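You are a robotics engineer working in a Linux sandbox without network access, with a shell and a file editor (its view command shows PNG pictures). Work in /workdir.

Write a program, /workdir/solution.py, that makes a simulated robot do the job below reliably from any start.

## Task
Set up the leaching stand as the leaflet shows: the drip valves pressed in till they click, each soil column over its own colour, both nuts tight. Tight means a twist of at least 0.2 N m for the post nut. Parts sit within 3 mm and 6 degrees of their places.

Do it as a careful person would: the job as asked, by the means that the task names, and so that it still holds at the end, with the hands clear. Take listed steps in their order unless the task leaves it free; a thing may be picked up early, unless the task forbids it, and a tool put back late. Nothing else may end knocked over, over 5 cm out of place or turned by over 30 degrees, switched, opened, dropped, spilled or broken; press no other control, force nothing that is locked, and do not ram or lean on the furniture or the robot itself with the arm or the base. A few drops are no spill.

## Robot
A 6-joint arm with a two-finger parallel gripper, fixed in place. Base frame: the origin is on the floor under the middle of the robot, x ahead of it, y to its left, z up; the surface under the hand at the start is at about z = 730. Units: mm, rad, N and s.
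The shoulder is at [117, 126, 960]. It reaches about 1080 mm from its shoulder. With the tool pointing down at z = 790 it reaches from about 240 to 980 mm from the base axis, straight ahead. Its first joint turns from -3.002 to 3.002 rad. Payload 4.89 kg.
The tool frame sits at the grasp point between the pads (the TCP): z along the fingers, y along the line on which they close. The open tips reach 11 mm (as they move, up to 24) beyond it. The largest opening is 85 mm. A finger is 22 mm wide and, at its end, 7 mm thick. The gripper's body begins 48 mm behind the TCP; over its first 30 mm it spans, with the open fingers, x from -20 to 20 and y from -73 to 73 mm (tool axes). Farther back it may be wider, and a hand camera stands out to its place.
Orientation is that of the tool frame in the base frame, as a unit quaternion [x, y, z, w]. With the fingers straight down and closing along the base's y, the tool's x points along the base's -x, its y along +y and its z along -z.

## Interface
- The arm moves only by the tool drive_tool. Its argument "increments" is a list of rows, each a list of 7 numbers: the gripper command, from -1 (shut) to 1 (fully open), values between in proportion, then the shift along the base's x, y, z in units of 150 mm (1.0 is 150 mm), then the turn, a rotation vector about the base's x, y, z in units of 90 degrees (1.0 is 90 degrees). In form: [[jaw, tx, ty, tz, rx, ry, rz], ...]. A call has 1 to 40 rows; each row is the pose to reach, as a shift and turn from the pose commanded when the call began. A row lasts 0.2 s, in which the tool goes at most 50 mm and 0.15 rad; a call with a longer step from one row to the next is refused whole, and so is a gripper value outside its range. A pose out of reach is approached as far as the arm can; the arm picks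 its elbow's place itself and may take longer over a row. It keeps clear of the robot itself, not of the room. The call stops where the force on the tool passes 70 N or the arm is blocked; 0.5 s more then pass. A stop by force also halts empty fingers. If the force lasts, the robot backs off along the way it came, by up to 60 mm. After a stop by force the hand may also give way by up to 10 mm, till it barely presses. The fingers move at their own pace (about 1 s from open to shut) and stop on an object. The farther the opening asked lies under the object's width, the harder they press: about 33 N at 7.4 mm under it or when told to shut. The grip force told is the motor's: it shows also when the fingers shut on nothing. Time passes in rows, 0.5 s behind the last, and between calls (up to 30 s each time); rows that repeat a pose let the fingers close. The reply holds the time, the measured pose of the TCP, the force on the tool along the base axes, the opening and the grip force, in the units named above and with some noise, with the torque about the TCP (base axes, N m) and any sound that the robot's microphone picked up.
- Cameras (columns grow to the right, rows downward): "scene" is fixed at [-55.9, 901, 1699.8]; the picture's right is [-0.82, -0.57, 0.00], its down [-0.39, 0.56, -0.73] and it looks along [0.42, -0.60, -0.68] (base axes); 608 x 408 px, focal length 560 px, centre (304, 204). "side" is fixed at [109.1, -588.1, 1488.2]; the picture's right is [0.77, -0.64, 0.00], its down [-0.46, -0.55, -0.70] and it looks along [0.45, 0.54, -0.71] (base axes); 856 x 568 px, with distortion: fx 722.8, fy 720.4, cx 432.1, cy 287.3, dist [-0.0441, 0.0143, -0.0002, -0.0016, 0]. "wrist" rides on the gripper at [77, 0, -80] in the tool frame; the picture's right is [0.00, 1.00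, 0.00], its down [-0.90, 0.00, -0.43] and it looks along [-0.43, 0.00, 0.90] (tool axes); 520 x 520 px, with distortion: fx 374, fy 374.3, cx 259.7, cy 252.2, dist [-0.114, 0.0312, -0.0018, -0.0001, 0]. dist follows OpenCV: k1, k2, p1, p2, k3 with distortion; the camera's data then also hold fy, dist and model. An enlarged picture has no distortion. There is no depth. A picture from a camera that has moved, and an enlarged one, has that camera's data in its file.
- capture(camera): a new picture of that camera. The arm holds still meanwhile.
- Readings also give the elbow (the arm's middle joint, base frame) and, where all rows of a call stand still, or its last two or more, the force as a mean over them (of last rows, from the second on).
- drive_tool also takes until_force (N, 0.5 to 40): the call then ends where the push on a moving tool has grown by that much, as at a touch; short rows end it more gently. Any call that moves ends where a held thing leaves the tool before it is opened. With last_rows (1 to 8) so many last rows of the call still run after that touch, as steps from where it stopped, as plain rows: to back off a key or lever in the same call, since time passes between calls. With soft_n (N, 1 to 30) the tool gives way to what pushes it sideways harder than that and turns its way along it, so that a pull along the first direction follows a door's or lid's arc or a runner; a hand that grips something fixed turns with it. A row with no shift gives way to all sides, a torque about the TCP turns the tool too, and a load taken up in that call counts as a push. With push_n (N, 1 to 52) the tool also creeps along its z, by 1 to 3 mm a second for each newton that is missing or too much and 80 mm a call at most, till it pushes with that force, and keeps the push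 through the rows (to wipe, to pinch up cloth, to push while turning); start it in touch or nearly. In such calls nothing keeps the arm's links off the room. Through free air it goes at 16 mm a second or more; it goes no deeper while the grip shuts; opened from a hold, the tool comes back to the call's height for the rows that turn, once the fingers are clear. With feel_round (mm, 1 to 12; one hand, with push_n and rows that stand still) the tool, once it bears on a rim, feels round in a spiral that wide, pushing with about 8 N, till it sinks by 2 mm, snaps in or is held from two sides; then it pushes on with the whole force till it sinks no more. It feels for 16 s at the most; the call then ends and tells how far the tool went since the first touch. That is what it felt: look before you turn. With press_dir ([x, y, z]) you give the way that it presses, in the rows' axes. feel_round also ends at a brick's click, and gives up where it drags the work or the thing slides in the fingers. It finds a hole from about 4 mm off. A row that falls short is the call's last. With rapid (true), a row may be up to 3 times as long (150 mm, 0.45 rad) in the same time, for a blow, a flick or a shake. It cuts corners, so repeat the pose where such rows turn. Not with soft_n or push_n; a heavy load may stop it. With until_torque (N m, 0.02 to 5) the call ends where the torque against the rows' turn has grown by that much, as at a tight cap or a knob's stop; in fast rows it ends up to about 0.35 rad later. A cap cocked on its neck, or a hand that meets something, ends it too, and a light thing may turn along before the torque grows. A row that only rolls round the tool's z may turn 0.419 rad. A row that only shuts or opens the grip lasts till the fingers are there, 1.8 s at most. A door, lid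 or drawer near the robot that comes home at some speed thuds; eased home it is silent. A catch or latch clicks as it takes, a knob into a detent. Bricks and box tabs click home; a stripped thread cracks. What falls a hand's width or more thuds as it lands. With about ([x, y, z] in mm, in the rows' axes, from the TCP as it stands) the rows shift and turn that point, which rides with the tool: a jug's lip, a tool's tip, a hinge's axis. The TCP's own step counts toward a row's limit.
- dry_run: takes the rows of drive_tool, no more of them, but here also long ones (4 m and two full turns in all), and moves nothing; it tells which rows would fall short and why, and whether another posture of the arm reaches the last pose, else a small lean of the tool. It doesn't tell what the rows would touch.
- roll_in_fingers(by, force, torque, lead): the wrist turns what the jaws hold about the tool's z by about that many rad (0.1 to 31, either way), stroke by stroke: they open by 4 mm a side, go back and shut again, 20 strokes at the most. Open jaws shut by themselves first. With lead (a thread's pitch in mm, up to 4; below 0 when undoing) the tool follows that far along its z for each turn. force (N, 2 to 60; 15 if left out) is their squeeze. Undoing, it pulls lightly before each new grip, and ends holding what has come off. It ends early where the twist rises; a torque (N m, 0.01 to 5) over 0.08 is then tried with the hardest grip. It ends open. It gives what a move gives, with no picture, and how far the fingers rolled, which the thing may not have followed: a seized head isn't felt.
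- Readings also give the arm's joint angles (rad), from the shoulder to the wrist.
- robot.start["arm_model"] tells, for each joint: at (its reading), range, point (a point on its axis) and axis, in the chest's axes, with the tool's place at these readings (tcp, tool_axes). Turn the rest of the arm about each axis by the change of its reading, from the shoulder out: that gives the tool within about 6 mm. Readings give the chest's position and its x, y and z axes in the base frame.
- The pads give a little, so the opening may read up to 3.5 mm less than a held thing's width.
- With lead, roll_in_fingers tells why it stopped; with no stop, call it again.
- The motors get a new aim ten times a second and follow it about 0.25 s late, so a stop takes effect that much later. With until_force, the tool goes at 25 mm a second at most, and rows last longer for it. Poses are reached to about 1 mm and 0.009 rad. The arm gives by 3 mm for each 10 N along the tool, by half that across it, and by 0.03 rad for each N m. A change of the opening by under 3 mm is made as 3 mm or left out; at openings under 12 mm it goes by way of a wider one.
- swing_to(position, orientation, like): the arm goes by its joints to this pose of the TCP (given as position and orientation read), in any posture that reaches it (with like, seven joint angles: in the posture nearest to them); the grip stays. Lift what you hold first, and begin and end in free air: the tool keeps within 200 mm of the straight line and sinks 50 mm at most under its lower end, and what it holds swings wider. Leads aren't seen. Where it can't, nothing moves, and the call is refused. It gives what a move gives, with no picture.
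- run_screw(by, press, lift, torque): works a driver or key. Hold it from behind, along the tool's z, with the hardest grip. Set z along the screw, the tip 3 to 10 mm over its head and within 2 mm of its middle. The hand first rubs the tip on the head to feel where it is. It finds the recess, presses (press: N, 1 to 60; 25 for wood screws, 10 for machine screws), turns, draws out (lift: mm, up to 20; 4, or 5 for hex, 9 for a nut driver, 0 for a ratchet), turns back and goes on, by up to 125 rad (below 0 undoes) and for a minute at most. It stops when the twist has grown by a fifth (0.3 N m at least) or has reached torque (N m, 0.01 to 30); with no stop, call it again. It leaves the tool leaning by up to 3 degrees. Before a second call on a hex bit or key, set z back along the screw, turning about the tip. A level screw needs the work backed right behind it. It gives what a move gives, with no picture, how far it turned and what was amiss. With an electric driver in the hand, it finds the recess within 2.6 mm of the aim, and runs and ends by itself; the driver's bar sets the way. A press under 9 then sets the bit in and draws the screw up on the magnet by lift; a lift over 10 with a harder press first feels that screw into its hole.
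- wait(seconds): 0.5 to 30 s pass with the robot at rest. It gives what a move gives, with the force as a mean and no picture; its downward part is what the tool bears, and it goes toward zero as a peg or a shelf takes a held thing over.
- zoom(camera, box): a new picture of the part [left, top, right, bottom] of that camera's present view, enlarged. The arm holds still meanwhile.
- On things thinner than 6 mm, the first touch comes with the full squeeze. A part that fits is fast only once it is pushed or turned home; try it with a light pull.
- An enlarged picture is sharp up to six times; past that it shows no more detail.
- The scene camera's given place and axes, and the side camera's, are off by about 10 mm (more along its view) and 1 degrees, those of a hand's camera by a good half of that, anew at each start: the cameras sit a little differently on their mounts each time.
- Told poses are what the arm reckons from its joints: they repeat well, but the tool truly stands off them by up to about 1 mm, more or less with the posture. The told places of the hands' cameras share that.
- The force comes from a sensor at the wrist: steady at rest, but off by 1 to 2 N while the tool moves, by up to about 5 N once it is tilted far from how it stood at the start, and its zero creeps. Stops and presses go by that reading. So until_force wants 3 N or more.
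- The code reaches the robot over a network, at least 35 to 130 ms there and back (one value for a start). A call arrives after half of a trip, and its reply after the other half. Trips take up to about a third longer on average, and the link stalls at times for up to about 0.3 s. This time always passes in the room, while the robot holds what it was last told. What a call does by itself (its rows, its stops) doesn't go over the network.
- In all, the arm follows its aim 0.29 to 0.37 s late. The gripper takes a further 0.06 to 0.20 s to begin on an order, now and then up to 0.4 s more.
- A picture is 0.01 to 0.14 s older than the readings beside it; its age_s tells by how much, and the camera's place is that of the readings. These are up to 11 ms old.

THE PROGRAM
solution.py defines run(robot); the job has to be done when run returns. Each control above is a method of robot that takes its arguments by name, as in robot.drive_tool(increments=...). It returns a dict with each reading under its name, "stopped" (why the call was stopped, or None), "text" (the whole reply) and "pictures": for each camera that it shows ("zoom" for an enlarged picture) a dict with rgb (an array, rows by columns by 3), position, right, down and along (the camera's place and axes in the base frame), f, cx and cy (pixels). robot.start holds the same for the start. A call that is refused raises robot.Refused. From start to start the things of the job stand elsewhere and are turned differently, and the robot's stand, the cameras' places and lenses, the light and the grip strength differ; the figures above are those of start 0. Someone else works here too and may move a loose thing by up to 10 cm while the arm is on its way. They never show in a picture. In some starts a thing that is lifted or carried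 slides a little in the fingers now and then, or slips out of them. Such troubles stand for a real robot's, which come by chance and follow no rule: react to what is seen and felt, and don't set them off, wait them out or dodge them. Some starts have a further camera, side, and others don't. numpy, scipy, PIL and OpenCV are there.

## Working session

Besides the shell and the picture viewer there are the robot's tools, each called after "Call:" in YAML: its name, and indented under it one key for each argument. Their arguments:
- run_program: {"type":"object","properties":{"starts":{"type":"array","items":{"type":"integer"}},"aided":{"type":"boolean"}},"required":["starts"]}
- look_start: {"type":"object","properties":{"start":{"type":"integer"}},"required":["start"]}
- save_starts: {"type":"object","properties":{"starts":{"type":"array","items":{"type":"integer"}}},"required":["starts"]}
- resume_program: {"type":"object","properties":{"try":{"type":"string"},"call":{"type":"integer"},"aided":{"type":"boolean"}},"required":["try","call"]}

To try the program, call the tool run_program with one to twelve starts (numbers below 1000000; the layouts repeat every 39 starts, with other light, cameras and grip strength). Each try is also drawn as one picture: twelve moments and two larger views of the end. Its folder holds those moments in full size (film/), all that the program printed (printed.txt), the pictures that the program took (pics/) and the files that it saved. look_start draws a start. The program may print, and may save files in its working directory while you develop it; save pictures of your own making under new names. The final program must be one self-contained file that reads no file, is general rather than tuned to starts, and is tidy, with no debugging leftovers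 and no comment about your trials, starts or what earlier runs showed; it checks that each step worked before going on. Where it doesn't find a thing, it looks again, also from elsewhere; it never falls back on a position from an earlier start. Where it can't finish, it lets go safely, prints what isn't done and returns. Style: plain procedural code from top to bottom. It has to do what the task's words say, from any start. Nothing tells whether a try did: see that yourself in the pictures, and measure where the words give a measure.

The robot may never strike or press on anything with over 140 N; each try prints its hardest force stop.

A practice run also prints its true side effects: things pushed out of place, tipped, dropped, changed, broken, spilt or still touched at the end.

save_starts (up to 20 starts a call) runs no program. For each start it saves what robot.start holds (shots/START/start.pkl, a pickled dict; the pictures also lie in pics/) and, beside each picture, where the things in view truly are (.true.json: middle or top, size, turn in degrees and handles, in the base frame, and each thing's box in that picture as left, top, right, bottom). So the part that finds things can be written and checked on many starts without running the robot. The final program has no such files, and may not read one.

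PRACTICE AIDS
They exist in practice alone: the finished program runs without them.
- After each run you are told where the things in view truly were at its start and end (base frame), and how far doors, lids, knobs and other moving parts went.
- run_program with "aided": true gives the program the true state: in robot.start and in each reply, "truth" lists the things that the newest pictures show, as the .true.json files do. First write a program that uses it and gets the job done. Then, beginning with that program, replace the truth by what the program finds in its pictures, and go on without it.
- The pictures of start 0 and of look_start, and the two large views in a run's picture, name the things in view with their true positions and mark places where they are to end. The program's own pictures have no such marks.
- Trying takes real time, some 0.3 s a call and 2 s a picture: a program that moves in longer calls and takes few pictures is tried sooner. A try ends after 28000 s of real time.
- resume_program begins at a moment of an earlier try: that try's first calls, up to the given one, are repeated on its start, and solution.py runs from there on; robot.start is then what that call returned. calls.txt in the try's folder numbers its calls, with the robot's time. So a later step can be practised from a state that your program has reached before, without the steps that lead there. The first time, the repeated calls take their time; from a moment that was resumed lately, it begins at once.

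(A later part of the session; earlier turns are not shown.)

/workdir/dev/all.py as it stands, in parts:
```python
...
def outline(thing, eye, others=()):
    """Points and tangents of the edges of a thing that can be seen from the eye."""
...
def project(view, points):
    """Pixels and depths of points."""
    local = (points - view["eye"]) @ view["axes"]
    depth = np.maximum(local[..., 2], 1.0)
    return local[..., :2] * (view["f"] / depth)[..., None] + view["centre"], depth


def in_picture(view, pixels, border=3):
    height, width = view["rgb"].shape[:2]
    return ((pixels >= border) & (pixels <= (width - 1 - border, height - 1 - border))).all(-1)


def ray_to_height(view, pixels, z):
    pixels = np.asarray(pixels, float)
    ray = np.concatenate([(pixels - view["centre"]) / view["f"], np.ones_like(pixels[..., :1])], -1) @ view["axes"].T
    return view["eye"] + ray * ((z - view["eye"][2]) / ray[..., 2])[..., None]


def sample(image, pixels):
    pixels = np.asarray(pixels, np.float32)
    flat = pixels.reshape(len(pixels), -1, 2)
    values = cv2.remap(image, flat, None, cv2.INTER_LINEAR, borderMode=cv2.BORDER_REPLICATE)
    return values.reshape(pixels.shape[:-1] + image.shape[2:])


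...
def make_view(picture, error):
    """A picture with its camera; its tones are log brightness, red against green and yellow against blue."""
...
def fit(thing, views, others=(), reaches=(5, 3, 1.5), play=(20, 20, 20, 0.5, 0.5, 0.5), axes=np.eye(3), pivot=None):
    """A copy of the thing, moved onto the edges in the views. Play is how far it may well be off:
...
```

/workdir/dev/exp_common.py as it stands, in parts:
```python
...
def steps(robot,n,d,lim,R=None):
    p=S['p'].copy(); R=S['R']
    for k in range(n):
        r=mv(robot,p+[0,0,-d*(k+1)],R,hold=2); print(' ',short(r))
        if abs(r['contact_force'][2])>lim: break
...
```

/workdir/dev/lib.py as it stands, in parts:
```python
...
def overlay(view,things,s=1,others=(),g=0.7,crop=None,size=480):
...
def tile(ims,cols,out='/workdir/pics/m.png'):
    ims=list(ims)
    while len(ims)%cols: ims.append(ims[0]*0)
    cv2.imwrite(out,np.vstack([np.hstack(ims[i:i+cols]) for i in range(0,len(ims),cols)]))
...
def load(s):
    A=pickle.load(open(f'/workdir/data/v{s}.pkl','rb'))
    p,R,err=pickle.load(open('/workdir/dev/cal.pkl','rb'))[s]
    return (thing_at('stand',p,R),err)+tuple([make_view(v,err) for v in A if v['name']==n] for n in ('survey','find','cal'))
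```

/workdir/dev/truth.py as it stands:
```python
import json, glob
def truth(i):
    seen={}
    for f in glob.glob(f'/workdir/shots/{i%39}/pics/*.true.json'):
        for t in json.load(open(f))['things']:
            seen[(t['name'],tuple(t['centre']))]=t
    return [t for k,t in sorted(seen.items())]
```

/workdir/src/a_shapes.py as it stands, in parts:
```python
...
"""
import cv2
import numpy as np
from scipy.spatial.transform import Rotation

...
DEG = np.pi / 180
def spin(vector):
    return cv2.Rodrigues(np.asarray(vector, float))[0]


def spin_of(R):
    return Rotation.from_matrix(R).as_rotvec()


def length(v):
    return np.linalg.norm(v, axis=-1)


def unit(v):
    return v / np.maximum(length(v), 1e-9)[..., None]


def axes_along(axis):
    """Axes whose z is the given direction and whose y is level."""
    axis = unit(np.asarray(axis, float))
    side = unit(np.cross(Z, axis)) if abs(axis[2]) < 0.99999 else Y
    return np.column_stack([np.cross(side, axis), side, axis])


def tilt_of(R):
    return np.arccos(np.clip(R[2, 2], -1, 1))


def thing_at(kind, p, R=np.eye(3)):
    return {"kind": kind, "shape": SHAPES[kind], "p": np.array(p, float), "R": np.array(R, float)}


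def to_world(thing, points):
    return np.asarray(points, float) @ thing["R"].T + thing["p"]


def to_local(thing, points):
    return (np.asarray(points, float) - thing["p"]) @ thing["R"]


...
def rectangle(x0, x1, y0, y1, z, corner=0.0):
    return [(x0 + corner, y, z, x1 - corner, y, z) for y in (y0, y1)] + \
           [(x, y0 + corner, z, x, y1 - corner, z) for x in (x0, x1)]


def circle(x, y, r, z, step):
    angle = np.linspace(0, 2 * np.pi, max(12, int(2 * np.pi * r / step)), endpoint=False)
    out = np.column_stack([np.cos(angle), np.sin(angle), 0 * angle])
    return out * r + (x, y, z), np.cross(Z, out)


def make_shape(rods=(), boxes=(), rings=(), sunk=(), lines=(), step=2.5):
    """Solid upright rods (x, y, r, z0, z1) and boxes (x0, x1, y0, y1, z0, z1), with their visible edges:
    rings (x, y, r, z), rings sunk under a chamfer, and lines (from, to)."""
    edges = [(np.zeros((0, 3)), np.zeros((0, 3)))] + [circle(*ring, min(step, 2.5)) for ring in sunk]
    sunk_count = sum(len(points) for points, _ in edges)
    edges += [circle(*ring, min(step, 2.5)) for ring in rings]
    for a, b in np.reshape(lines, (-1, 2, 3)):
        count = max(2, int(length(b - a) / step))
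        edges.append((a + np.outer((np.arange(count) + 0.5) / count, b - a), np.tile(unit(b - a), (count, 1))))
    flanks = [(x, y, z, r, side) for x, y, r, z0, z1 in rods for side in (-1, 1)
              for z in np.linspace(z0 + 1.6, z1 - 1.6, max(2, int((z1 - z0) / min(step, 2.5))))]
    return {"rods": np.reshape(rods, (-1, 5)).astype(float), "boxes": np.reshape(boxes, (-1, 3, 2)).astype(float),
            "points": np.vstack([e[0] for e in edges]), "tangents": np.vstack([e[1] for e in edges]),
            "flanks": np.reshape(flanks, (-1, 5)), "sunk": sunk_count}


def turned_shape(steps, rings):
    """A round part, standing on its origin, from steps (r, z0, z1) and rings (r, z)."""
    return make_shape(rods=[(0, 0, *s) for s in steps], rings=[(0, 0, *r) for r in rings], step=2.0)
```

```bash
cd /workdir; python - <<'EOF'
s=open('src/a_shapes.py').read()
s=s.replace('''import cv2
import numpy as np
''','''from functools import lru_cache
from itertools import product

import cv2
import numpy as np
from numpy.lib.stride_tricks import sliding_window_view
''')
s=s.replace('''def make_shape(rods=(), boxes=(), rings=(), sunk=(), lines=(), step=2.5):
    """Solid upright rods (x, y, r, z0, z1) and boxes (x0, x1, y0, y1, z0, z1), with their visible edges:
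    rings (x, y, r, z), rings sunk under a chamfer, and lines (from, to)."""''','''def make_shape(rods=(), boxes=(), rings=(), sunk=(), lines=(), tints=(), step=2.5):
    """Solid upright rods (x, y, r, z0, z1) and boxes (x0, x1, y0, y1, z0, z1), with their visible edges:
    rings (x, y, r, z), rings sunk under a chamfer and lines (from, to), and coloured spots (x, y, z, tint)."""''')
s=s.replace('''"flanks": np.reshape(flanks, (-1, 5)), "sunk": sunk_count}''','''"flanks": np.reshape(flanks, (-1, 5)), "sunk": sunk_count,
            "spots": np.reshape([t[:3] for t in tints], (-1, 3)).astype(float), "tints": [t[3] for t in tints]}''')
s=s.replace('''def turned_shape(steps, rings):
    """A round part, standing on its origin, from steps (r, z0, z1) and rings (r, z)."""
    return make_shape(rods=[(0, 0, *s) for s in steps], rings=[(0, 0, *r) for r in rings], step=2.0)
''','''def turned_shape(steps, rings, tints=()):
    """A round part, standing on its origin, from steps (r, z0, z1), rings (r, z) and tinted rings (r, z, tint)."""
    return make_shape(rods=[(0, 0, *s) for s in steps], rings=[(0, 0, *r) for r in rings], step=2.0,
                      tints=[(*spot, tint) for r, z, tint in tints for spot in circle(0, 0, r, z, 20)[0][::2]])
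''')
open('src/a_shapes.py','w').write(s)
EOF
cat > src/b_kit.py <<'EOF'
TABLE = 730.0
MAT = 8.0
COLOURS = ("red", "yellow", "green", "blue")
STATIONS = (-82.5, -27.5, 27.5, 82.5)
POSTS = (-130.0, 130.0)
DECK, VALVE_SHOULDER, GUIDE_SHOULDER, POST_TOP = 22.0, 72.0, 135.0, 155.0
LEAFLET_LEAN = spin(30 * DEG * Y)
LEAFLET_PATCHES = (-48.5, -83.5, -118.5, -153.5)

SHAPES = {
    "stand": make_shape(
        boxes=[(-145, 145, -40, 40, 0, DECK)],
        rods=[(x, 0, *step) for x in POSTS for step in
              ((8, DECK, VALVE_SHOULDER), (5.5, VALVE_SHOULDER, GUIDE_SHOULDER), (2.9, GUIDE_SHOULDER, POST_TOP))],
        rings=[(x, 0, 16.8, DECK) for x in STATIONS],
        sunk=[(x, 0, 15.3, DECK - 1.5) for x in STATIONS],
        lines=rectangle(-145, 145, -40, 40, DECK, 5)
        + [line for x in STATIONS for line in rectangle(x - 18, x + 18, -40, -24, DECK, 1)[1:]],
        tints=[(x + dx, -32, DECK, colour) for x, colour in zip(STATIONS, COLOURS) for dx in range(-14, 15, 4)]),
    "holder mat": make_shape(
        boxes=[(-149, 149, -120, 120, 0, MAT)],
        rods=[(x, y, r, MAT, top) for y in STATIONS for x, r, top in ((-44, 9.5, 26), (111, 17.6, 38))],
        rings=[(x, y, r, top) for y in STATIONS
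               for x, r, top in ((-44, 9.5, 26), (-44, 4.3, 26), (111, 17.6, 38), (111, 12.5, 38))],
        lines=rectangle(-149, 149, -120, 120, MAT, 5), step=5),
    "rail mat": make_shape(
        boxes=[(-149, 149, -120, 120, 0, MAT)] + [(x - 4, x + 4, -11, 111, MAT, 15) for x in (-56, 56)],
        lines=rectangle(-149, 149, -120, 120, MAT, 5)
        + [line for x in (-56, 56) for line in rectangle(x - 4, x + 4, -11, 111, 15)], step=5),
    "leaflet": make_shape(
        boxes=[(0, 60, -210, 210, 0, 297)],
        lines=[(0, -200, z, 0, 200, z) for z in (0, 8.5, 100, 181.5)] + [(0, y, 9, 0, y, 260) for y in (-209, 0, 209)]
        + [(0, -9, z, 0, -192, z) for z in (23, 76)],
        tints=[(0, y + dy, 29, colour) for y, colour in zip(LEAFLET_PATCHES, COLOURS) for dy in range(-8, 9, 2)],
        step=5),
    "valve bar": make_shape(
        boxes=[(-145, 145, -18, 18, 0, 12)],
        sunk=[(x, 0, 4.1, 10.9) for x in STATIONS] + [(x, 0, 5.8, 10.8) for x in POSTS],
        lines=rectangle(-100, 100, -16.4, -13, 12) + rectangle(-100, 100, 13, 16.4, 12)
        + [(k * 103, y, 12, k * 139, y, 12) for k in (-1, 1) for y in (-18, 18)]
        + [(x, -12, 12, x, 12, 12) for x in (-145, 145)]),
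    "guide bar": make_shape(
        boxes=[(-145, 145, -20, 20, 0, 10)],
        sunk=[(x, 0, 12.3, 8.8) for x in STATIONS] + [(x, 0, 3.3, 8.8) for x in POSTS],
        lines=rectangle(-145, 145, -20, 20, 10, 5)),
    "vial": turned_shape([(15, 0, 55)], [(15, 1.5), (15, 44), (15, 51), (15, 55)]),
    "valve": turned_shape([(4, 0, 16), (10, 16, 32), (8.5, 32, 42)], [(3, 0), (10, 16), (10, 32), (8.5, 42)],
                          [(6, 21, "orange"), (6, 27, "orange")]),
    "nut": turned_shape([(8.5, 0, 5), (13.7, 5, 15)], [(13.7, 5), (13.7, 15), (3.6, 15), (8.5, 0), (3.6, 0)],
                        [(7, 10, "dark"), (11, 10, "dark")]),
    "column": turned_shape([(3, 0, 8), (12, 8, 83)], [(3, 0), (12, 8), (12, 43), (12, 83), (10, 83)],
                           [(8, z, "sleeve") for z in (50, 63, 78)]),
    "cup": turned_shape([(9.5, 0, 10), (18, 10, 40)], [(8, 0), (18, 10), (18, 40), (16, 40)]),
}
KIT = {"column": 4, "valve": 4, "cup": 4, "nut": 2, "vial": 4, "valve bar": 1, "guide bar": 1}


def is_round(thing):
    return not len(thing["shape"]["boxes"])


def height_of(kind):
    shape = SHAPES[kind]
    return max([*shape["rods"][:, 4], *shape["boxes"][:, 2, 1]])


def middle(thing):
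    return thing["p"] + (thing["R"][:, 2] * height_of(thing["kind"]) / 2 if thing["kind"] in KIT else 0)


def distance_to(thing, points):
    """How far points are from the thing's surface; below zero inside it."""
    local = to_local(thing, points)
    nearest = np.full(local.shape[:-1], np.inf)
    gaps = [np.abs(local - box.mean(1)) - np.ptp(box, axis=1) / 2 for box in thing["shape"]["boxes"]]
    gaps += [np.stack([length(local[..., :2] - (x, y)) - r, np.abs(local[..., 2] - (z0 + z1) / 2) - (z1 - z0) / 2], -1)
             for x, y, r, z0, z1 in thing["shape"]["rods"]]
    for gap in gaps:
        nearest = np.minimum(nearest, length(np.maximum(gap, 0)) + np.minimum(gap.max(-1), 0))
    return nearest


def lattice(box, step):
    return np.array(list(product(*[np.linspace(a, b, int(np.ceil((b - a) / step)) + 1) for a, b in box])))


@lru_cache(None)
def skin(kind):
    """Points all over a part, in its own axes."""
    shape = SHAPES[kind]
    return np.vstack([lattice(box, 12) for box in shape["boxes"]]
                     + [circle(x, y, r, z, 6)[0] for x, y, r, z0, z1 in shape["rods"]
                        for z, in lattice([(z0, z1)], 10)])


def lowest(thing):
    return to_world(thing, skin(thing["kind"]))[:, 2].min()


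EOF
cat > src/d_search.py <<'EOF'
# ---------------------------------------------------------------- search for things in pictures

HUES = {"red": (36, 13, 0.3), "orange": (62, 9, 0.45), "yellow": (82, 10, 0.45),
        "green": (155, 35, 0.15), "blue": (246, 20, 0.3)}
PLANES = [*range(8), *HUES, "sleeve", "dark"]
CELL, TILE, PLAN = 2.0, 18, 400


def tint_masks(view, tones):
    """Where the given tones of a view show each tint."""
    red, yellow = tones[..., 1] - view["white"][1], tones[..., 2] - view["white"][2]
    hue, strength = np.arctan2(yellow, red) / DEG % 360, np.hypot(red, yellow)
    masks = {tint: (np.abs(hue - mid) < play) & (strength > least) for tint, (mid, play, least) in HUES.items()}
    masks["sleeve"] = np.any([masks[colour] for colour in COLOURS], axis=0)
    masks["dark"] = (tones[..., 0] < view["white"][0] - 0.6) & (strength < 0.13)
    return masks


def tint_shares(thing, views):
    """For each tint, how often the thing's coloured spots show it; under None, how often they show their own."""
    spots, tints = to_world(thing, thing["shape"]["spots"]), thing["shape"]["tints"]
    counts, total = dict.fromkeys([None, *PLANES[8:]], 0.0), 1e-6
    for view in views if tints else ():
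        pixels = project(view, spots)[0]
        inside = in_picture(view, pixels)
        masks = tint_masks(view, sample(view["tones"], pixels))
        masks[None] = np.array([masks[tint][k] for k, tint in enumerate(tints)])
        counts = {tint: counts[tint] + masks[tint][inside].sum() for tint in counts}
        total += inside.sum()
    return {tint: count / total for tint, count in counts.items()}


def evidence(view, known):
    """Planes that speak for or against an edge in each of eight directions, and each tint, at each pixel.
    They are silent where known things explain the picture."""
    tones = view["tones"]
    gx, gy = cv2.Sobel(tones, -1, 1, 0, scale=0.125), cv2.Sobel(tones, -1, 0, 1, scale=0.125)
    ones = np.ones(3, np.float32)
    along, aslant = (cv2.GaussianBlur(part @ ones, (0, 0), 1.6) for part in (gy * gy - gx * gx, -2 * gx * gy))
    power = np.hypot(along, aslant) + 1e-12
    clean = np.maximum(np.sqrt(power) - 0.6 * view["grain"], 0)
    strength = clean / (clean + view["grain"])
    planes = [cv2.dilate(strength * np.maximum((along * cos + aslant * sin) / power, 0) ** 2, np.ones((5, 5)))
              for cos, sin, _ in circle(0, 0, 1, 0, np.pi / 8)[0][::2].tolist()]
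    planes += [cv2.blur(mask.astype(np.float32), (3, 3)) for mask in tint_masks(view, tones).values()]
    unexplained = np.ones(tones.shape[:2], np.uint8)
    for thing in list(known) + view["veils"]:
        points, tangents = outline(thing, view["eye"])
        strokes = project(view, np.stack([points - 2.5 * tangents, points + 2.5 * tangents], 1))[0]
        cv2.polylines(unexplained, strokes.clip(-9000, 9000).round().astype(np.int32), False, 0, 7)
        if is_round(thing) or thing["kind"] in ("leaflet", "finger"):
            cover = project(view, to_world(thing, skin(thing["kind"])))[0].clip(-9000, 9000)
            cv2.fillConvexPoly(unexplained, cv2.convexHull(cover.astype(np.int32)), 0)
    return [(plane - 0.3) * unexplained * 100 for plane in planes]


def from_above(view, planes, corner, cell, size):
    """The planes laid onto a level grid that begins at the corner; its rows run along y, its columns along x."""
    lens = np.array([[view["f"], 0, view["centre"][0]], [0, view["f"], view["centre"][1]], [0, 0, 1]])
    warp = lens @ view["axes"].T @ np.column_stack([cell * X, cell * Y, corner - view["eye"]])
    return np.array([cv2.warpPerspective(plane, warp, tuple(size), flags=cv2.WARP_INVERSE_MAP | cv2.INTER_LINEAR)
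                     for plane in planes])


def ground_seen(views, z):
    """The corner of the area that the views look at, at height z, and its size."""
    aims = np.array([ray_to_height(view, view["centre"], z) for view in views])
    return aims.min(0) - (230, 230, 0), np.ptp(aims, axis=0)[:2] + 460


def direction_planes(steps):
    return np.round(np.arctan2(steps[..., 1], steps[..., 0]) / (np.pi / 8)).astype(int) % 8


def guess_flat(kind, views, planes, rest, count):
    """Likely poses of a thing that rests at the given height, by the pattern of its main face."""
    shape = SHAPES[kind]
    lean = LEAFLET_LEAN if kind == "leaflet" else np.eye(3)
    points, tangents, spots = (shape[key] @ lean.T for key in ("points", "tangents", "spots"))
    face = spots[0, 2] if len(spots) else shape["boxes"][0, 2, 1]
    on_face = np.flatnonzero(np.abs(points[:, 2] - face) < 8)
    on_face = on_face[::max(1, len(on_face) // 90)]
    pivot = points[on_face].mean(0) * (1, 1, 0)
    points, tangents = np.vstack([points[on_face], spots]) - pivot, tangents[on_face]
    cell, rim = 3.0, 66
    corner, extent = ground_seen(views, rest + face)
    columns, rows = (extent / cell).astype(int)
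    total, seen = 0, 0.5
    for view, view_planes in zip(views, planes):
        aim = ray_to_height(view, view["centre"], rest + face)
        order = direction_planes(project(view, aim + circle(0, 0, 1, 0, np.pi / 8)[0][:8])[0] - view["centre"])
        layers = [view_planes[k] for k in order] + view_planes[8:] + [np.ones_like(view_planes[0])]
        plan = from_above(view, layers, corner - (rim * cell, rim * cell, 0), cell, (columns + 2 * rim, rows + 2 * rim))
        total, seen = total + plan[:-1], seen + plan[-1]
    fused = np.array([(plane + cv2.dilate(plane, np.ones((3, 3)))) / 2 for plane in total / seen]).astype(np.int16)
    guesses = []
    for yaw in np.arange(0, 180 if "bar" in kind else 360, 2.5) * DEG:
        turn = spin(yaw * Z)
        layers = [*direction_planes(tangents @ turn.T), *map(PLANES.index, shape["tints"])]
        score = np.zeros((rows, columns), np.int16)
        for layer, (u, v, _) in zip(layers, np.round(points @ turn.T / cell).astype(int) + rim):
            score += fused[layer, v:v + rows, u:u + columns]
        for _ in range(2):
            v, u = np.unravel_index(score.argmax(), score.shape)
            guesses.append((score[v, u], corner + (u * cell, v * cell, -face) - turn @ pivot, turn @ lean))
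            score[max(v - 15, 0):v + 15, max(u - 15, 0):u + 15] = -9999
    return best_guesses(kind, guesses, count, 0)


def best_guesses(kind, guesses, count, axis):
    """The guesses with the highest scores that differ in place or in the direction of the given axis."""
    kept = []
    for score, p, R in sorted(guesses, key=lambda guess: -guess[0]):
        thing = dict(thing_at(kind, p, R), score=score)
        near = [other for other in kept if length(middle(other) - middle(thing)) < 22]
        if len(near) < 3 and all(other["R"][:, axis] @ R[:, axis] < 0.85 for other in near):
            kept.append(thing)
        if len(kept) == count:
            break
    return kept


@lru_cache(None)
def stencils(kind):
    """A round part's outline about its middle, as points and tangents, seen from 0 to 180 degrees off its axis."""
    part = thing_at(kind, -Z * height_of(kind) / 2)
    outlines = [outline(part, spin(aspect * DEG * Y) @ Z * 380) for aspect in range(0, 181, 5)]
    return np.array([np.array(both)[:, np.linspace(0, len(both[0]) - 1, 48).astype(int)] for both in outlines])


@lru_cache(None)
def rest_poses(kind):
    """Axes in which a round part may stand, lie or lean, and the height of its middle in each."""
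    tilts = {"cup": (48, 90), "nut": (25, 48, 90), "valve": (65, 90, 112), "vial": (68, 90), "column": (70, 90)}[kind]
    axes = [Z, -Z] + [spin(yaw * DEG * Z) @ spin(tilt * DEG * Y) @ Z for tilt in tilts
                      for yaw in range(0, 360, 12 if tilt == 90 and kind != "nut" else 24)]
    heights = [axis[2] * height_of(kind) / 2 - lowest(thing_at(kind, 0 * Z, axes_along(axis))) for axis in axes]
    return np.array(axes), np.array(heights)


def tile_scores(kind, view, plan, origin, centre):
    """The evidence for a round part in each of its rest poses, at each cell of the tile round the centre."""
    axes, heights = rest_poses(kind)
    towards = unit(view["eye"] - centre - 20 * Z + 0.01 * X)
    cosine = axes @ towards
    across = unit(towards - axes * cosine[:, None])
    frames = np.stack([across, np.cross(axes, across), axes], 1)
    stencil = stencils(kind)[np.round(np.arccos(cosine.clip(-1, 1)) / (5 * DEG)).astype(int)]
    middles = (centre + np.outer(heights, Z))[:, None]
    points = stencil[:, 0] @ frames + middles
    layers = direction_planes(project(view, points + stencil[:, 1] @ frames)[0] - project(view, points)[0])
    shape = SHAPES[kind]
    points = np.hstack([points, (shape["spots"] - Z * height_of(kind) / 2) @ frames + middles])
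    layers = np.hstack([layers, np.tile([*map(PLANES.index, shape["tints"])], (len(axes), 1)).astype(int)])
    rays = points - view["eye"]
    cells = (view["eye"] + rays * (origin[2] - view["eye"][2]) / rays[..., 2:] - origin) / CELL - TILE // 2
    cells = np.round(cells).astype(int).clip(0, PLAN - TILE)
    return sliding_window_view(plan, (TILE, TILE), (1, 2))[layers, cells[..., 1], cells[..., 0]].sum(1, dtype=np.int16)


def floors_near(known, place, reach):
    """Heights of the level tops, the table's included, on which something may rest near the place."""
    heights, covered = [], TABLE - 1
    for thing in known:
        if not is_round(thing) and tilt_of(thing["R"]) < 0.2 and thing["p"][2] < TABLE + 30:
            box = thing["shape"]["boxes"][0]
            outside = (np.abs(to_local(thing, place)) - box[:, 1])[:2].max()
            top = thing["p"][2] + box[2, 1]
            heights += [top] * int(outside < reach)
            covered = max(covered, top - 1) if outside < -reach else covered
    return [height for height in heights + [TABLE] if height > covered]


def guess_round(kind, views, plans, known, count):
    """Likely poses of round parts of a kind, from each view's plan of evidence."""
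    corner, extent = ground_seen(views, TABLE + 20)
    axes, heights = rest_poses(kind)
    telltale = sorted(set(map(PLANES.index, SHAPES[kind]["tints"]))) or list(range(8))
    guesses = []
    for x, y in product(*(np.arange(0, size, CELL * TILE) for size in extent)):
        centre = corner + (x, y, 0)
        showing, lively = [], 0
        for view, (plan, origin) in zip(views, plans):
            u, v = ((centre - origin)[:2] / CELL).astype(int).clip(TILE, PLAN - TILE)
            if in_picture(view, project(view, centre)[0], -20):
                showing.append((view, plan, origin))
                lively += (plan[telltale, v - TILE:v + TILE, u - TILE:u + TILE] > 15).sum() > 12 * len(telltale)
        for floor in floors_near(known, centre, 24) if lively > 0.4 * len(showing) else ():
            centre[2] = floor
            scores = sum(tile_scores(kind, *entry, centre) for entry in showing) / np.sqrt(len(showing) + 1)
            for pose in np.argsort(-scores.max((1, 2)))[:4]:
                v, u = np.unravel_index(scores[pose].argmax(), (TILE, TILE))
                place = centre + ((u - TILE // 2) * CELL, (v - TILE // 2) * CELL, heights[pose])
                if scores[pose, v, u] > 0:
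                    guesses.append((scores[pose, v, u], place - axes[pose] * height_of(kind) / 2, axes_along(axes[pose])))
    return best_guesses(kind, guesses, count, 2)


def plan_of(view, known):
    origin = ray_to_height(view, view["centre"], TABLE + 28) - (PLAN * CELL / 2, PLAN * CELL / 2, 0)
    return from_above(view, evidence(view, known), origin, CELL, (PLAN, PLAN)).astype(np.int8), origin


EOF
cd dev; python - <<'EOF'
s=open('lib.py').read()
s=s.replace("    return (thing_at('stand',p,R),err)+tuple([make_view(v,err) for v in A if v['name']==n] for n in ('survey','find','cal'))","""    out=(thing_at('stand',p,R),err)+tuple([make_view(v,err) for v in A if v['name']==n] for n in ('survey','find','cal'))
    P=to_world(out[0],[(x,28,22) for x in STATIONS]); w=np.median(np.vstack([sample(v['tones'],project(v,P)[0]) for v in out[4]]),0)
    for v in out[2]+out[3]+out[4]: v['white']=w
    return out""")
open('lib.py','w').write(s)
EOF
cat > t5.py <<'EOF'
from lib import *
LEVEL=(20,20,.5,1e-4,1e-4,.2)
for s in map(int,sys.argv[1:]):
    st,err,V,F,C=load(s)
    t0=time.time(); g=guess_flat('stand',F,[evidence(v,[]) for v in F],730,2); print(s,'stand',[(x['score'],(x['p']-st['p']).round(),spin_of(x['R']@st['R'].T)[2]//DEG) for x in g],time.time()-t0)
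    t0=time.time(); P=[evidence(v,[st]) for v in V]; print(time.time()-t0)
    for k,z in (('holder mat',730),('rail mat',730),('leaflet',731),('valve bar',745),('guide bar',745)):
        t0=time.time(); g=guess_flat(k,V,P,z,3); t1=time.time()
        f=[fit(x,V,reaches=(9,5,3,1.5),play=LEVEL if 'bar' not in k else (20,20,10,.1,.1,.2)) for x in g]
        print(k,[(int(x['score']),round(float(x['support']),2),x['p'].round().tolist(),int(spin_of(x['R'])[2]//DEG)) for x in f],round(t1-t0,1),round(time.time()-t1,1))
EOF
python t5.py 0 25
```

```text
0 stand [(np.int16(6411), array([-0.,  1.,  1.]), np.float64(0.0)), (np.int16(3108), array([ 0., -2.,  1.]), np.float64(-180.0))] 0.41776442527770996
1.1297597885131836
holder mat [(4851, 0.15, [543.0, 390.0, 731.0], 1), (4845, 0.54, [547.0, -225.0, 729.0], -1), (4824, 0.19, [543.0, 392.0, 729.0], -179)] 1.0 0.7
rail mat [(3646, 0.36, [543.0, 392.0, 729.0], 1), (3481, 0.36, [548.0, -225.0, 729.0], -1), (3234, 0.36, [548.0, -225.0, 729.0], 179)] 1.0 0.3Traceback (most recent call last):
  File "/workdir/dev/t5.py", line 8, in <module>
    t0=time.time(); g=guess_flat(k,V,P,z,3); t1=time.time()
                      ~~~~~~~~~~^^^^^^^^^^^
  File "/workdir/dev/all.py", line 497, in guess_flat
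    score += fused[layer, v:v + rows, u:u + columns]
ValueError: operands could not be broadcast together with shapes (440,240) (411,240) (440,240) 
```

```bash
cd /workdir; sed -i 's/    cell, rim = 3.0, 66/    cell = 3.0\n    rim = int(length(points[:, :2]).max() \/ cell) + 2/' src/d_search.py; cd dev; python t5.py 0 25 2>&1 | grep -v mat
```

```text
0 stand [(np.int16(6411), array([-0.,  1.,  1.]), np.float64(0.0)), (np.int16(3108), array([ 0., -2.,  1.]), np.float64(-180.0))] 0.38828277587890625
1.0520164966583252
leaflet [(4079, 0.49, [748.0, 12.0, 731.0], 3), (1457, 0.11, [465.0, -33.0, 731.0], 117), (1432, 0.15, [684.0, 472.0, 730.0], -86)] 1.0 0.2
valve bar [(5096, 0.66, [543.0, 408.0, 744.0], 1), (4094, 0.66, [543.0, 408.0, 744.0], -179), (3840, 0.46, [488.0, 407.0, 744.0], 1)] 0.7 0.3
guide bar [(5454, 0.7, [541.0, 479.0, 744.0], 1), (3993, 0.55, [486.0, 477.0, 744.0], 1), (3891, 0.7, [541.0, 479.0, 744.0], -179)] 0.7 0.3
25 stand [(np.int16(6448), array([-1.,  0., -1.]), np.float64(-1.0)), (np.int16(3248), array([ 3., -1., -1.]), np.float64(179.0))] 0.34273409843444824
1.053053379058838
leaflet [(4128, 0.58, [856.0, -30.0, 731.0], -2), (1585, 0.13, [665.0, -131.0, 731.0], 167), (1551, 0.13, [594.0, 162.0, 731.0], -7)] 1.0 0.3
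valve bar [(4910, 0.73, [519.0, 222.0, 738.0], 96), (3972, 0.41, [511.0, 270.0, 744.0], 97), (3795, 0.52, [524.0, 177.0, 739.0], 96)] 0.7 0.3
guide bar [(5555, 0.78, [658.0, 411.0, 745.0], -1), (5357, 0.78, [658.0, 411.0, 745.0], 179), (4077, 0.6, [603.0, 411.0, 745.0], 179)] 0.7 0.2
```

```bash
cd /workdir; python - <<'EOF'
s=open('src/a_shapes.py').read()
s=s.replace('''def make_shape(rods=(), boxes=(), rings=(), sunk=(), lines=(), tints=(), step=2.5):
    """Solid upright rods (x, y, r, z0, z1) and boxes (x0, x1, y0, y1, z0, z1), with their visible edges:
''','''def make_shape(rods=(), boxes=(), bores=(), rings=(), sunk=(), lines=(), tints=(), step=2.5):
    """Upright rods (x, y, r, z0, z1) and boxes (x0, x1, y0, y1, z0, z1) less their bores, with their visible edges:
''')
s=s.replace('''"flanks": np.reshape(flanks, (-1, 5)), "sunk": sunk_count,''','''"bores": np.reshape(bores, (-1, 5)), "flanks": np.reshape(flanks, (-1, 5)), "sunk": sunk_count,''')
open('src/a_shapes.py','w').write(s)
s=open('src/b_kit.py').read()
s=s.replace('''        rings=[(x, 0, 16.8, DECK) for x in STATIONS],''','''        bores=[(x, 0, 15.3, 9, 60) for x in STATIONS],
        rings=[(x, 0, 16.8, DECK) for x in STATIONS],''')
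s=s.replace('''        rings=[(x, y, r, top) for y in STATIONS
''','''        bores=[(x, y, r, MAT, 70) for y in STATIONS for x, r in ((-44, 4.3), (111, 12.5))],
        rings=[(x, y, r, top) for y in STATIONS
''')
a=s.index('def distance_to'); b=s.index('def lattice')
s=s[:a]+'''def signed_distance(gaps):
    return length(np.maximum(gaps, 0)) + np.minimum(gaps.max(-1), 0)


def rod_distance(local, x, y, r, z0, z1):
    radial = np.hypot(local[..., 0] - x, local[..., 1] - y) - r
    return signed_distance(np.stack([radial, np.abs(local[..., 2] - (z0 + z1) / 2) - (z1 - z0) / 2], -1))


def distance_to(thing, points):
    """How far points are from the thing's surface; below zero inside it."""
    shape, local = thing["shape"], to_local(thing, points)
    nearest = np.min([signed_distance(np.abs(local - box.mean(1)) - np.ptp(box, axis=1) / 2) for box in shape["boxes"]]
                     + [rod_distance(local, *rod) for rod in shape["rods"]], axis=0)
    return np.max([nearest] + [-rod_distance(local, *bore) for bore in shape["bores"]], axis=0)


'''+s[b:]
open('src/b_kit.py','w').write(s)
EOF
cat >> src/d_search.py <<'EOF'
def neighbours(known, thing, reach):
    return [other for other in known if other is not thing and distance_to(other, middle(thing)) < reach]


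def showing(views, thing, border=0):
    return [view for view in views if not is_round(thing) or in_picture(view, project(view, middle(thing))[0], border)]


def standoff(part, known):
    """The least distance of a part from the table and other things; below zero where it would be inside them."""
    points = to_world(part, np.vstack([skin(part["kind"]), Z * height_of(part["kind"]) / 2]))
    return min([points[:, 2].min() - TABLE] + [distance_to(other, points).min() for other in known])


def judge(guess, views, known):
    """The guess fitted to the views, with its merit: how well its outline, tints and rest agree with them."""
    views = showing(views, guess)
    if guess["kind"] not in KIT:
        thing = fit(guess, views, known, (9, 5, 3, 1.5), (20, 20, 0.02, 1e-5, 1e-5, 0.2))
        return dict(thing, merit=thing["support"])
    others = neighbours(known, guess, 70 if is_round(guess) else 170)
    thing = fit(guess, views, others, (5, 3, 1.5) if is_round(guess) else (9, 5, 3, 1.5))
    shares = tint_shares(thing, views)
    if thing["kind"] == "column":
        thing["colour"] = max(COLOURS, key=shares.get)
    tinted = min(1.0, 0.2 + shares[None] / 0.6) if thing["shape"]["tints"] else 1.0
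    resting = np.clip(1.3 - abs(standoff(thing, others)) / 10, 0.3, 1)
    return dict(thing, merit=thing["support"] * tinted * resting)


def accept(guesses, views, known, wanted, least):
    """Fits the guesses and gives the best ones that have a place of their own, as many of each kind as wanted."""
    taken = []
    for thing in sorted((judge(guess, views, known) for guess in guesses), key=lambda thing: -thing["merit"]):
        room = sum(other["kind"] == thing["kind"] for other in taken) < wanted[thing["kind"]]
        if room and thing["merit"] > least and standoff(thing, taken) > -5:
            taken.append(thing)
    return taken


EOF
cd dev; cat > t6.py <<'EOF'
from lib import *
def fixed(s,st,V):
    f=f'/workdir/data/fixed{s}.pkl'
    if os.path.exists(f): return [dict(thing_at(k,p,R),merit=m) for k,p,R,m in pickle.load(open(f,'rb'))]
    P=[evidence(v,[st]) for v in V]; known=[st]; st['merit']=1
    for k,z in (('valve bar',745),('guide bar',745),('leaflet',731),('holder mat',730),('rail mat',730)):
        g=[x for x in guess_flat(k,V,P,z,8 if 'mat' in k else 3) if not('mat' in k and any('mat' in o['kind'] and length(o['p']-x['p'])<200 for o in known))]
        known+=accept(g,V,known,{k:1},0.2)
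    pickle.dump([(t['kind'],t['p'],t['R'],t['merit']) for t in known],open(f,'wb'))
    return known
def istrue(t,s):
    for x in truth(s):
        if x['name'].split()[-1]==t['kind'] and length(middle(t)-x['centre'])<4 and abs(tilt_of(t['R'])/DEG-x['tilt'])<12:
            if x['tilt']<10: return True
            return t['R'][:2,2]@[np.sin(x['yaw']*DEG),-np.cos(x['yaw']*DEG)]>0 or 'flip?'
    return False
if __name__=='__main__':
  for s in map(int,sys.argv[1:]):
    st,err,V,F,C=load(s); known=fixed(s,st,V); print(s,[(t['kind'],round(float(t['merit']),2),int(spin_of(t['R'])[2]/DEG)) for t in known[1:]])
    for kinds in (('column','valve','cup'),('nut','vial')):
        t0=time.time(); plans=[plan_of(v,known) for v in V]; print('plans',round(time.time()-t0,1)); G=[]
        for k in kinds:
            t0=time.time(); g=guess_round(k,V,plans,known,KIT[k]*4); t1=time.time(); J=[judge(x,V,known) for x in g]; G+=g
            print(k,round(t1-t0,1),round(time.time()-t1,1),' '.join('%d/%.2f%s'%(x['score']/100,x['merit'],{True:'*',False:'','flip?':'~'}[istrue(x,s)]) for x in J))
        known+=accept(G,V,known,KIT,0.2)
EOF
python t6.py 0 14
```

```text
0 [('guide bar', 0.21, 1), ('holder mat', 0.51, 0), ('rail mat', 0.38, 1)]
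plans 1.1
column 0.9 0.5 72/0.48* 56/0.54* 56/0.56* 54/0.38 45/0.38 40/0.30 27/0.58* 19/0.17 17/0.15 17/0.17 17/0.10 16/0.11 15/0.46 15/0.14 15/0.06 15/0.09
valve 0.6 0.5 76/0.51 62/0.33 55/0.53 45/0.16 41/0.52 37/0.27 36/0.52* 32/0.13 30/0.30 29/0.38 22/0.05 17/0.07 17/0.18 16/0.04 16/0.06 16/0.04
cup 3.4 0.6 56/0.55* 54/0.58* 41/0.25 41/0.20 35/0.55* 34/0.44 33/0.53* 30/0.21 29/0.31 28/0.23 27/0.26 25/0.20 25/0.24 25/0.24 24/0.22 24/0.50
plans 1.3
nut 3.3 0.3 62/0.62 52/0.55 41/0.21 40/0.24 40/0.23 39/0.07 38/0.18 38/0.18
vial 3.4 0.5 45/0.41* 42/0.34 35/0.38* 31/0.36 30/0.24 29/0.37 29/0.33 26/0.23 25/0.08 23/0.39* 21/0.28 20/0.19 19/0.29 19/0.08 19/0.34 18/0.29
14 [('valve bar', 0.23, -179), ('guide bar', 0.32, 0), ('holder mat', 0.62, -2), ('rail mat', 0.37, 0)]
plans 1.2
column 1.0 0.5 82/0.56* 72/0.66* 66/0.59* 61/0.58* 60/0.32 54/0.35 51/0.29 47/0.37 21/0.06 21/0.07 21/0.15 21/0.10 20/0.06 20/0.04 20/0.07 20/0.07
valve 0.7 0.4 84/0.59 58/0.61 47/0.66 37/0.70~ 37/0.19 36/0.23 32/0.25 30/0.12 28/0.06 25/0.25 25/0.07 25/0.05 24/0.06 24/0.06 23/0.07 22/0.02
cup 4.3 0.6 70/0.62* 68/0.62* 56/0.34 52/0.35 46/0.61* 44/0.38 43/0.35 40/0.37 38/0.27 36/0.36 35/0.22 33/0.35 33/0.21 33/0.08 32/0.27 32/0.61~
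plans 1.4
nut 3.5 0.3 78/0.17 74/0.69 71/0.38 65/0.22 64/0.24 63/0.22 62/0.34 62/0.56
vial 4.2 0.5 51/0.56 48/0.63* 48/0.60* 45/0.55 44/0.49 43/0.53* 38/0.13 35/0.06 34/0.07 33/0.08 31/0.06 30/0.54~ 30/0.19 29/0.33 29/0.26 27/0.21
```

```bash
cd /workdir; python - <<'EOF'
s=open('src/d_search.py').read()
s=s.replace('''def standoff(part, known):''','''def standoff(part, known, floor=TABLE):''').replace("points[:, 2].min() - TABLE]","points[:, 2].min() - floor]").replace("standoff(thing, taken) > -5","standoff(thing, taken, 0) > -5")
open('src/d_search.py','w').write(s)
EOF
rm data/fixed*; cd dev; sed -i "s/for k,z in (('valve bar',745),('guide bar',745),('leaflet',731),('holder mat',730),('rail mat',730)):/for k,z in (('leaflet',731),('holder mat',730),('rail mat',730),('valve bar',745),('guide bar',745)):/" t6.py
cat > t7.py <<'EOF'
from t6 import *
for s in map(int,sys.argv[1:]):
    st,err,V,F,C=load(s); known=fixed(s,st,V); msg='%d fx %s rail %d |'%(s,[round(float(t['merit']),2) for t in known[1:]],spin_of(known[3]['R'])[2]/DEG)
    for kinds in (('column','valve','cup'),('nut','vial')):
        plans=[plan_of(v,known) for v in V]; G=[]
        for k in kinds: G+=guess_round(k,V,plans,known,24)
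        A=accept(G,V,known,{k:9 for k in KIT},0.1)
        for k in kinds:
            a=[t for t in A if t['kind']==k]; known+=a[:KIT[k]]
            msg+=' %s %.2f/%.2f'%(k[:3],a[:KIT[k]][-1]['merit'],a[KIT[k]]['merit'] if len(a)>KIT[k] else 0)
            if len(a)<KIT[k]: msg+=' SHORT'
            if k in('column','cup','vial'): msg+=''.join(' BAD(%s %d)'%(middle(t).round(),tilt_of(t['R'])/DEG) for t in a[:KIT[k]] if not istrue(t,s))
    print(msg,flush=True)
    pickle.dump([{k:v for k,v in t.items() if k!='shape'} for t in known],open(f'/workdir/data/known{s}.pkl','wb'))
EOF
export OMP_NUM_THREADS=1 OPENBLAS_NUM_THREADS=1; (python t7.py $(seq 0 12) > /tmp/a.txt &  python t7.py $(seq 13 25) > /tmp/b.txt; wait); cat /tmp/a.txt /tmp/b.txt
```

```text
0 fx [0.49, 0.51, 0.63, 0.21] rail 93 | col 0.48/0.11 val 0.51/0.18 cup 0.53/0.35 nut 0.55/0.32 via 0.34/0.34 BAD([465. 316. 761.] 1) BAD([ 654. -308.  754.] 176) BAD([509. 440. 754.] 96)
1 fx [0.59, 0.69, 0.38, 0.83, 0.8] rail 0 | col 0.30/0.14 val 0.41/0.22 cup 0.41/0.41 BAD([ 661. -327.  748.] 0) nut 0.68/0.43 via 0.34/0.32 BAD([ 658. -382.  754.] 179)
2 fx [0.56, 0.6, 0.78, 0.26, 0.26] rail -81 | col 0.60/0.21 val 0.65/0.30 cup 0.68/0.48 nut 0.69/0.64 via 0.35/0.28 BAD([629. 360. 756.] 179) BAD([646. 450. 747.] 86) BAD([820. 336. 759.] 178)
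3 fx [0.58, 0.62, 0.65, 0.24, 0.2] rail 173 | col 0.59/0.18 val 0.62/0.22 cup 0.64/0.26 nut 0.71/0.66 via 0.30/0.28
4 fx [0.55, 0.58, 0.36, 0.75, 0.67] rail 4 | col 0.62/0.14 val 0.29/0.27 cup 0.64/0.36 nut 0.61/0.31 via 0.44/0.26 BAD([703. 232. 764.] 179)
5 fx [0.53, 0.71, 0.46, 0.25, 0.34] rail 179 | col 0.64/0.10 val 0.60/0.25 cup 0.64/0.50 nut 0.37/0.33 via 0.40/0.36 BAD([630. 362. 760.] 178) BAD([677. 477. 747.] 88) BAD([552. 386. 764.] 178)
6 fx [0.61, 0.6, 0.4, 0.82, 0.85] rail -4 | col 0.60/0.39 val 0.58/0.15 cup 0.60/0.27 nut 0.65/0.56 via 0.53/0.38
7 fx [0.56, 0.61, 0.76, 0.23, 0.24] rail 86 | col 0.55/0.16 val 0.62/0.36 cup 0.63/0.19 nut 0.61/0.47 via 0.33/0.28 BAD([398. 386. 762.] 178) BAD([466. 414. 758.] 177) BAD([654. -62. 758.] 177)
8 fx [0.59, 0.57, 0.39, 0.75, 0.73] rail -1 | col 0.41/0.25 BAD([ 952. -300.  741.] 87) val 0.53/0.12 cup 0.59/0.28 nut 0.60/0.53 via 0.52/0.33
9 fx [0.46, 0.49, 0.7, 0.22, 0.23] rail 93 | col 0.46/0.29 val 0.50/0.33 cup 0.56/0.30 nut 0.57/0.40 via 0.30/0.29 BAD([628. 426. 746.] 85) BAD([726. 421. 759.] 89)
10 fx [0.58, 0.6, 0.74, 0.26, 0.23] rail -94 | col 0.61/0.15 val 0.63/0.16 cup 0.67/0.36 nut 0.68/0.50 via 0.34/0.29 BAD([417. 220. 759.] 179) BAD([444. 269. 758.] 179)
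11 fx [0.56, 0.49, 0.37, 0.69, 0.65] rail 9 | col 0.51/0.00 val 0.56/0.23 cup 0.42/0.26 nut 0.59/0.59 via 0.28/0.26 BAD([701. 364. 759.] 178)
12 fx [0.56, 0.56, 0.4, 0.72, 0.74] rail 0 | col 0.43/0.31 val 0.27/0.23 cup 0.63/0.31 nut 0.68/0.67 via 0.50/0.38
13 fx [0.6, 0.67, 0.74, 0.25, 0.65] rail 82 | col 0.51/0.25 val 0.62/0.15 cup 0.61/0.40 nut 0.40/0.35 via 0.45/0.44 BAD([514. 236. 760.] 178) BAD([511. 358. 747.] 90) BAD([597. 185. 757.] 178) BAD([561. 357. 752.] 95)
14 fx [0.56, 0.62, 0.31, 0.76, 0.68] rail 0 | col 0.56/0.11 val 0.59/0.25 cup 0.61/0.37 nut 0.66/0.56 via 0.53/0.42
15 fx [0.58, 0.59, 0.41, 0.86, 0.84] rail 8 | col 0.63/0.18 val 0.62/0.18 cup 0.68/0.48 nut 0.68/0.49 via 0.50/0.45 BAD([828. 371. 764.] 179)
16 fx [0.56, 0.64, 0.89, 0.25, 0.34] rail 176 | col 0.59/0.10 val 0.66/0.34 cup 0.66/0.31 nut 0.69/0.58 via 0.39/0.39 BAD([503. 468. 748.] 90)
17 fx [0.59, 0.57, 0.77, 0.23, 0.23] rail 90 | col 0.49/0.17 val 0.56/0.25 cup 0.60/0.30 nut 0.63/0.63 via 0.31/0.29 BAD([540. 280. 758.] 178) BAD([534. 228. 764.] 178)
18 fx [0.6, 0.67, 0.42, 0.81, 0.82] rail 5 | col 0.66/0.11 val 0.61/0.38 cup 0.71/0.31 nut 0.68/0.54 via 0.34/0.31 BAD([547. 281. 756.] 179) BAD([652. 212. 765.] 179) BAD([ 759. -270.  754.] 175)
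19 fx [0.55, 0.63, 0.38, 0.78, 0.8] rail -1 | col 0.29/0.00 val 0.40/0.32 cup 0.36/0.36 BAD([ 761. -227.  748.] 1) nut 0.37/0.30 via 0.43/0.41 BAD([ 671. -119.  755.] 3)
20 fx [0.55, 0.59, 0.76, 0.24, 0.34] rail 93 | col 0.63/0.00 val 0.58/0.40 cup 0.65/0.32 nut 0.72/0.71 via 0.41/0.36 BAD([517. 457. 753.] 93) BAD([575. 457. 746.] 92) BAD([467. 455. 747.] 90)
21 fx [0.61, 0.68, 0.51, 0.26, 0.26] rail -81 | col 0.24/0.11 BAD([ 999. -176.  761.] 61) val 0.64/0.64 cup 0.70/0.33 nut 0.33/0.32 via 0.31/0.31 BAD([ 857. -224.  755.] 177) BAD([734. 298. 764.] 179)
22 fx [0.63, 0.62, 0.36, 0.77, 0.75] rail -3 | col 0.21/0.11 val 0.34/0.33 cup 0.39/0.35 BAD([ 744. -272.  748.] 1) BAD([ 749. -217.  747.] 1) BAD([ 739. -327.  748.] 0) nut 0.45/0.43 via 0.40/0.38 BAD([768. 184. 764.] 179) BAD([ 784. -233.  754.] 7)
23 fx [0.53, 0.59, 0.62, 0.23, 0.21] rail 94 | col 0.49/0.00 val 0.29/0.23 cup 0.60/0.25 nut 0.63/0.58 via 0.28/0.27 BAD([618. 335. 759.] 177) BAD([ 712. -263.  757.] 173) BAD([519. 497. 742.] 87)
24 fx [0.48, 0.5, 0.64, 0.24] rail 90 | col 0.47/0.29 val 0.44/0.20 cup 0.51/0.15 nut 0.52/0.51 via 0.33/0.33 BAD([526. 412. 749.] 98) BAD([477. 413. 749.] 93)
25 fx [0.58, 0.58, 0.39, 0.73, 0.78] rail 0 | col 0.57/0.42 val 0.52/0.35 cup 0.64/0.29 nut 0.71/0.69 via 0.51/0.26
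```

```bash
cd /workdir/dev; cat > t8.py <<'EOF'
from t6 import *
ims=[]
for s,c in ((18,(547,281,765)),(18,(652,212,765)),(11,(701,364,765)),(15,(828,371,764))):
    st,err,V,F,C=load(s)
    t=min([t for t in truth(s) if 'vial' in t['name']],key=lambda t:length(np.subtract(t['centre'],c))); print(t)
    x=thing_at('vial',np.array(t['centre'])-27*Z); W=showing(V,x,30)
    row=[overlay(v,[],crop=(middle(x),38),size=300,g=1) for v in W[:6]]
    row=[np.clip((i-np.median(i,(0,1)))*3+128,0,255).astype(np.uint8) for i in row]
    ims+=row+[row[0]*0]*(6-len(row))
tile(ims,6)
EOF
python t8.py
```

```text
{'name': 'collecting vial', 'centre': [546.0, 281.0, 765.0], 'size': [30.0, 30.0, 55.0], 'yaw': 120.0, 'tilt': 0, 'foot_top_z': [738.0, 793.0], 'box': [207, 279, 226, 309]}
{'name': 'collecting vial', 'centre': [651.0, 211.0, 765.0], 'size': [30.0, 30.0, 55.0], 'yaw': -59.0, 'tilt': 0, 'foot_top_z': [738.0, 793.0], 'box': [209, 231, 226, 259]}
{'name': 'collecting vial', 'centre': [702.0, 365.0, 765.0], 'size': [30.0, 30.0, 55.0], 'yaw': 92.0, 'tilt': 0, 'foot_top_z': [738.0, 793.0], 'box': [244, 144, 256, 166]}
{'name': 'collecting vial', 'centre': [828.0, 371.0, 765.0], 'size': [30.0, 30.0, 55.0], 'yaw': -141.0, 'tilt': 0, 'foot_top_z': [738.0, 793.0], 'box': [196, 255, 212, 280]}
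```

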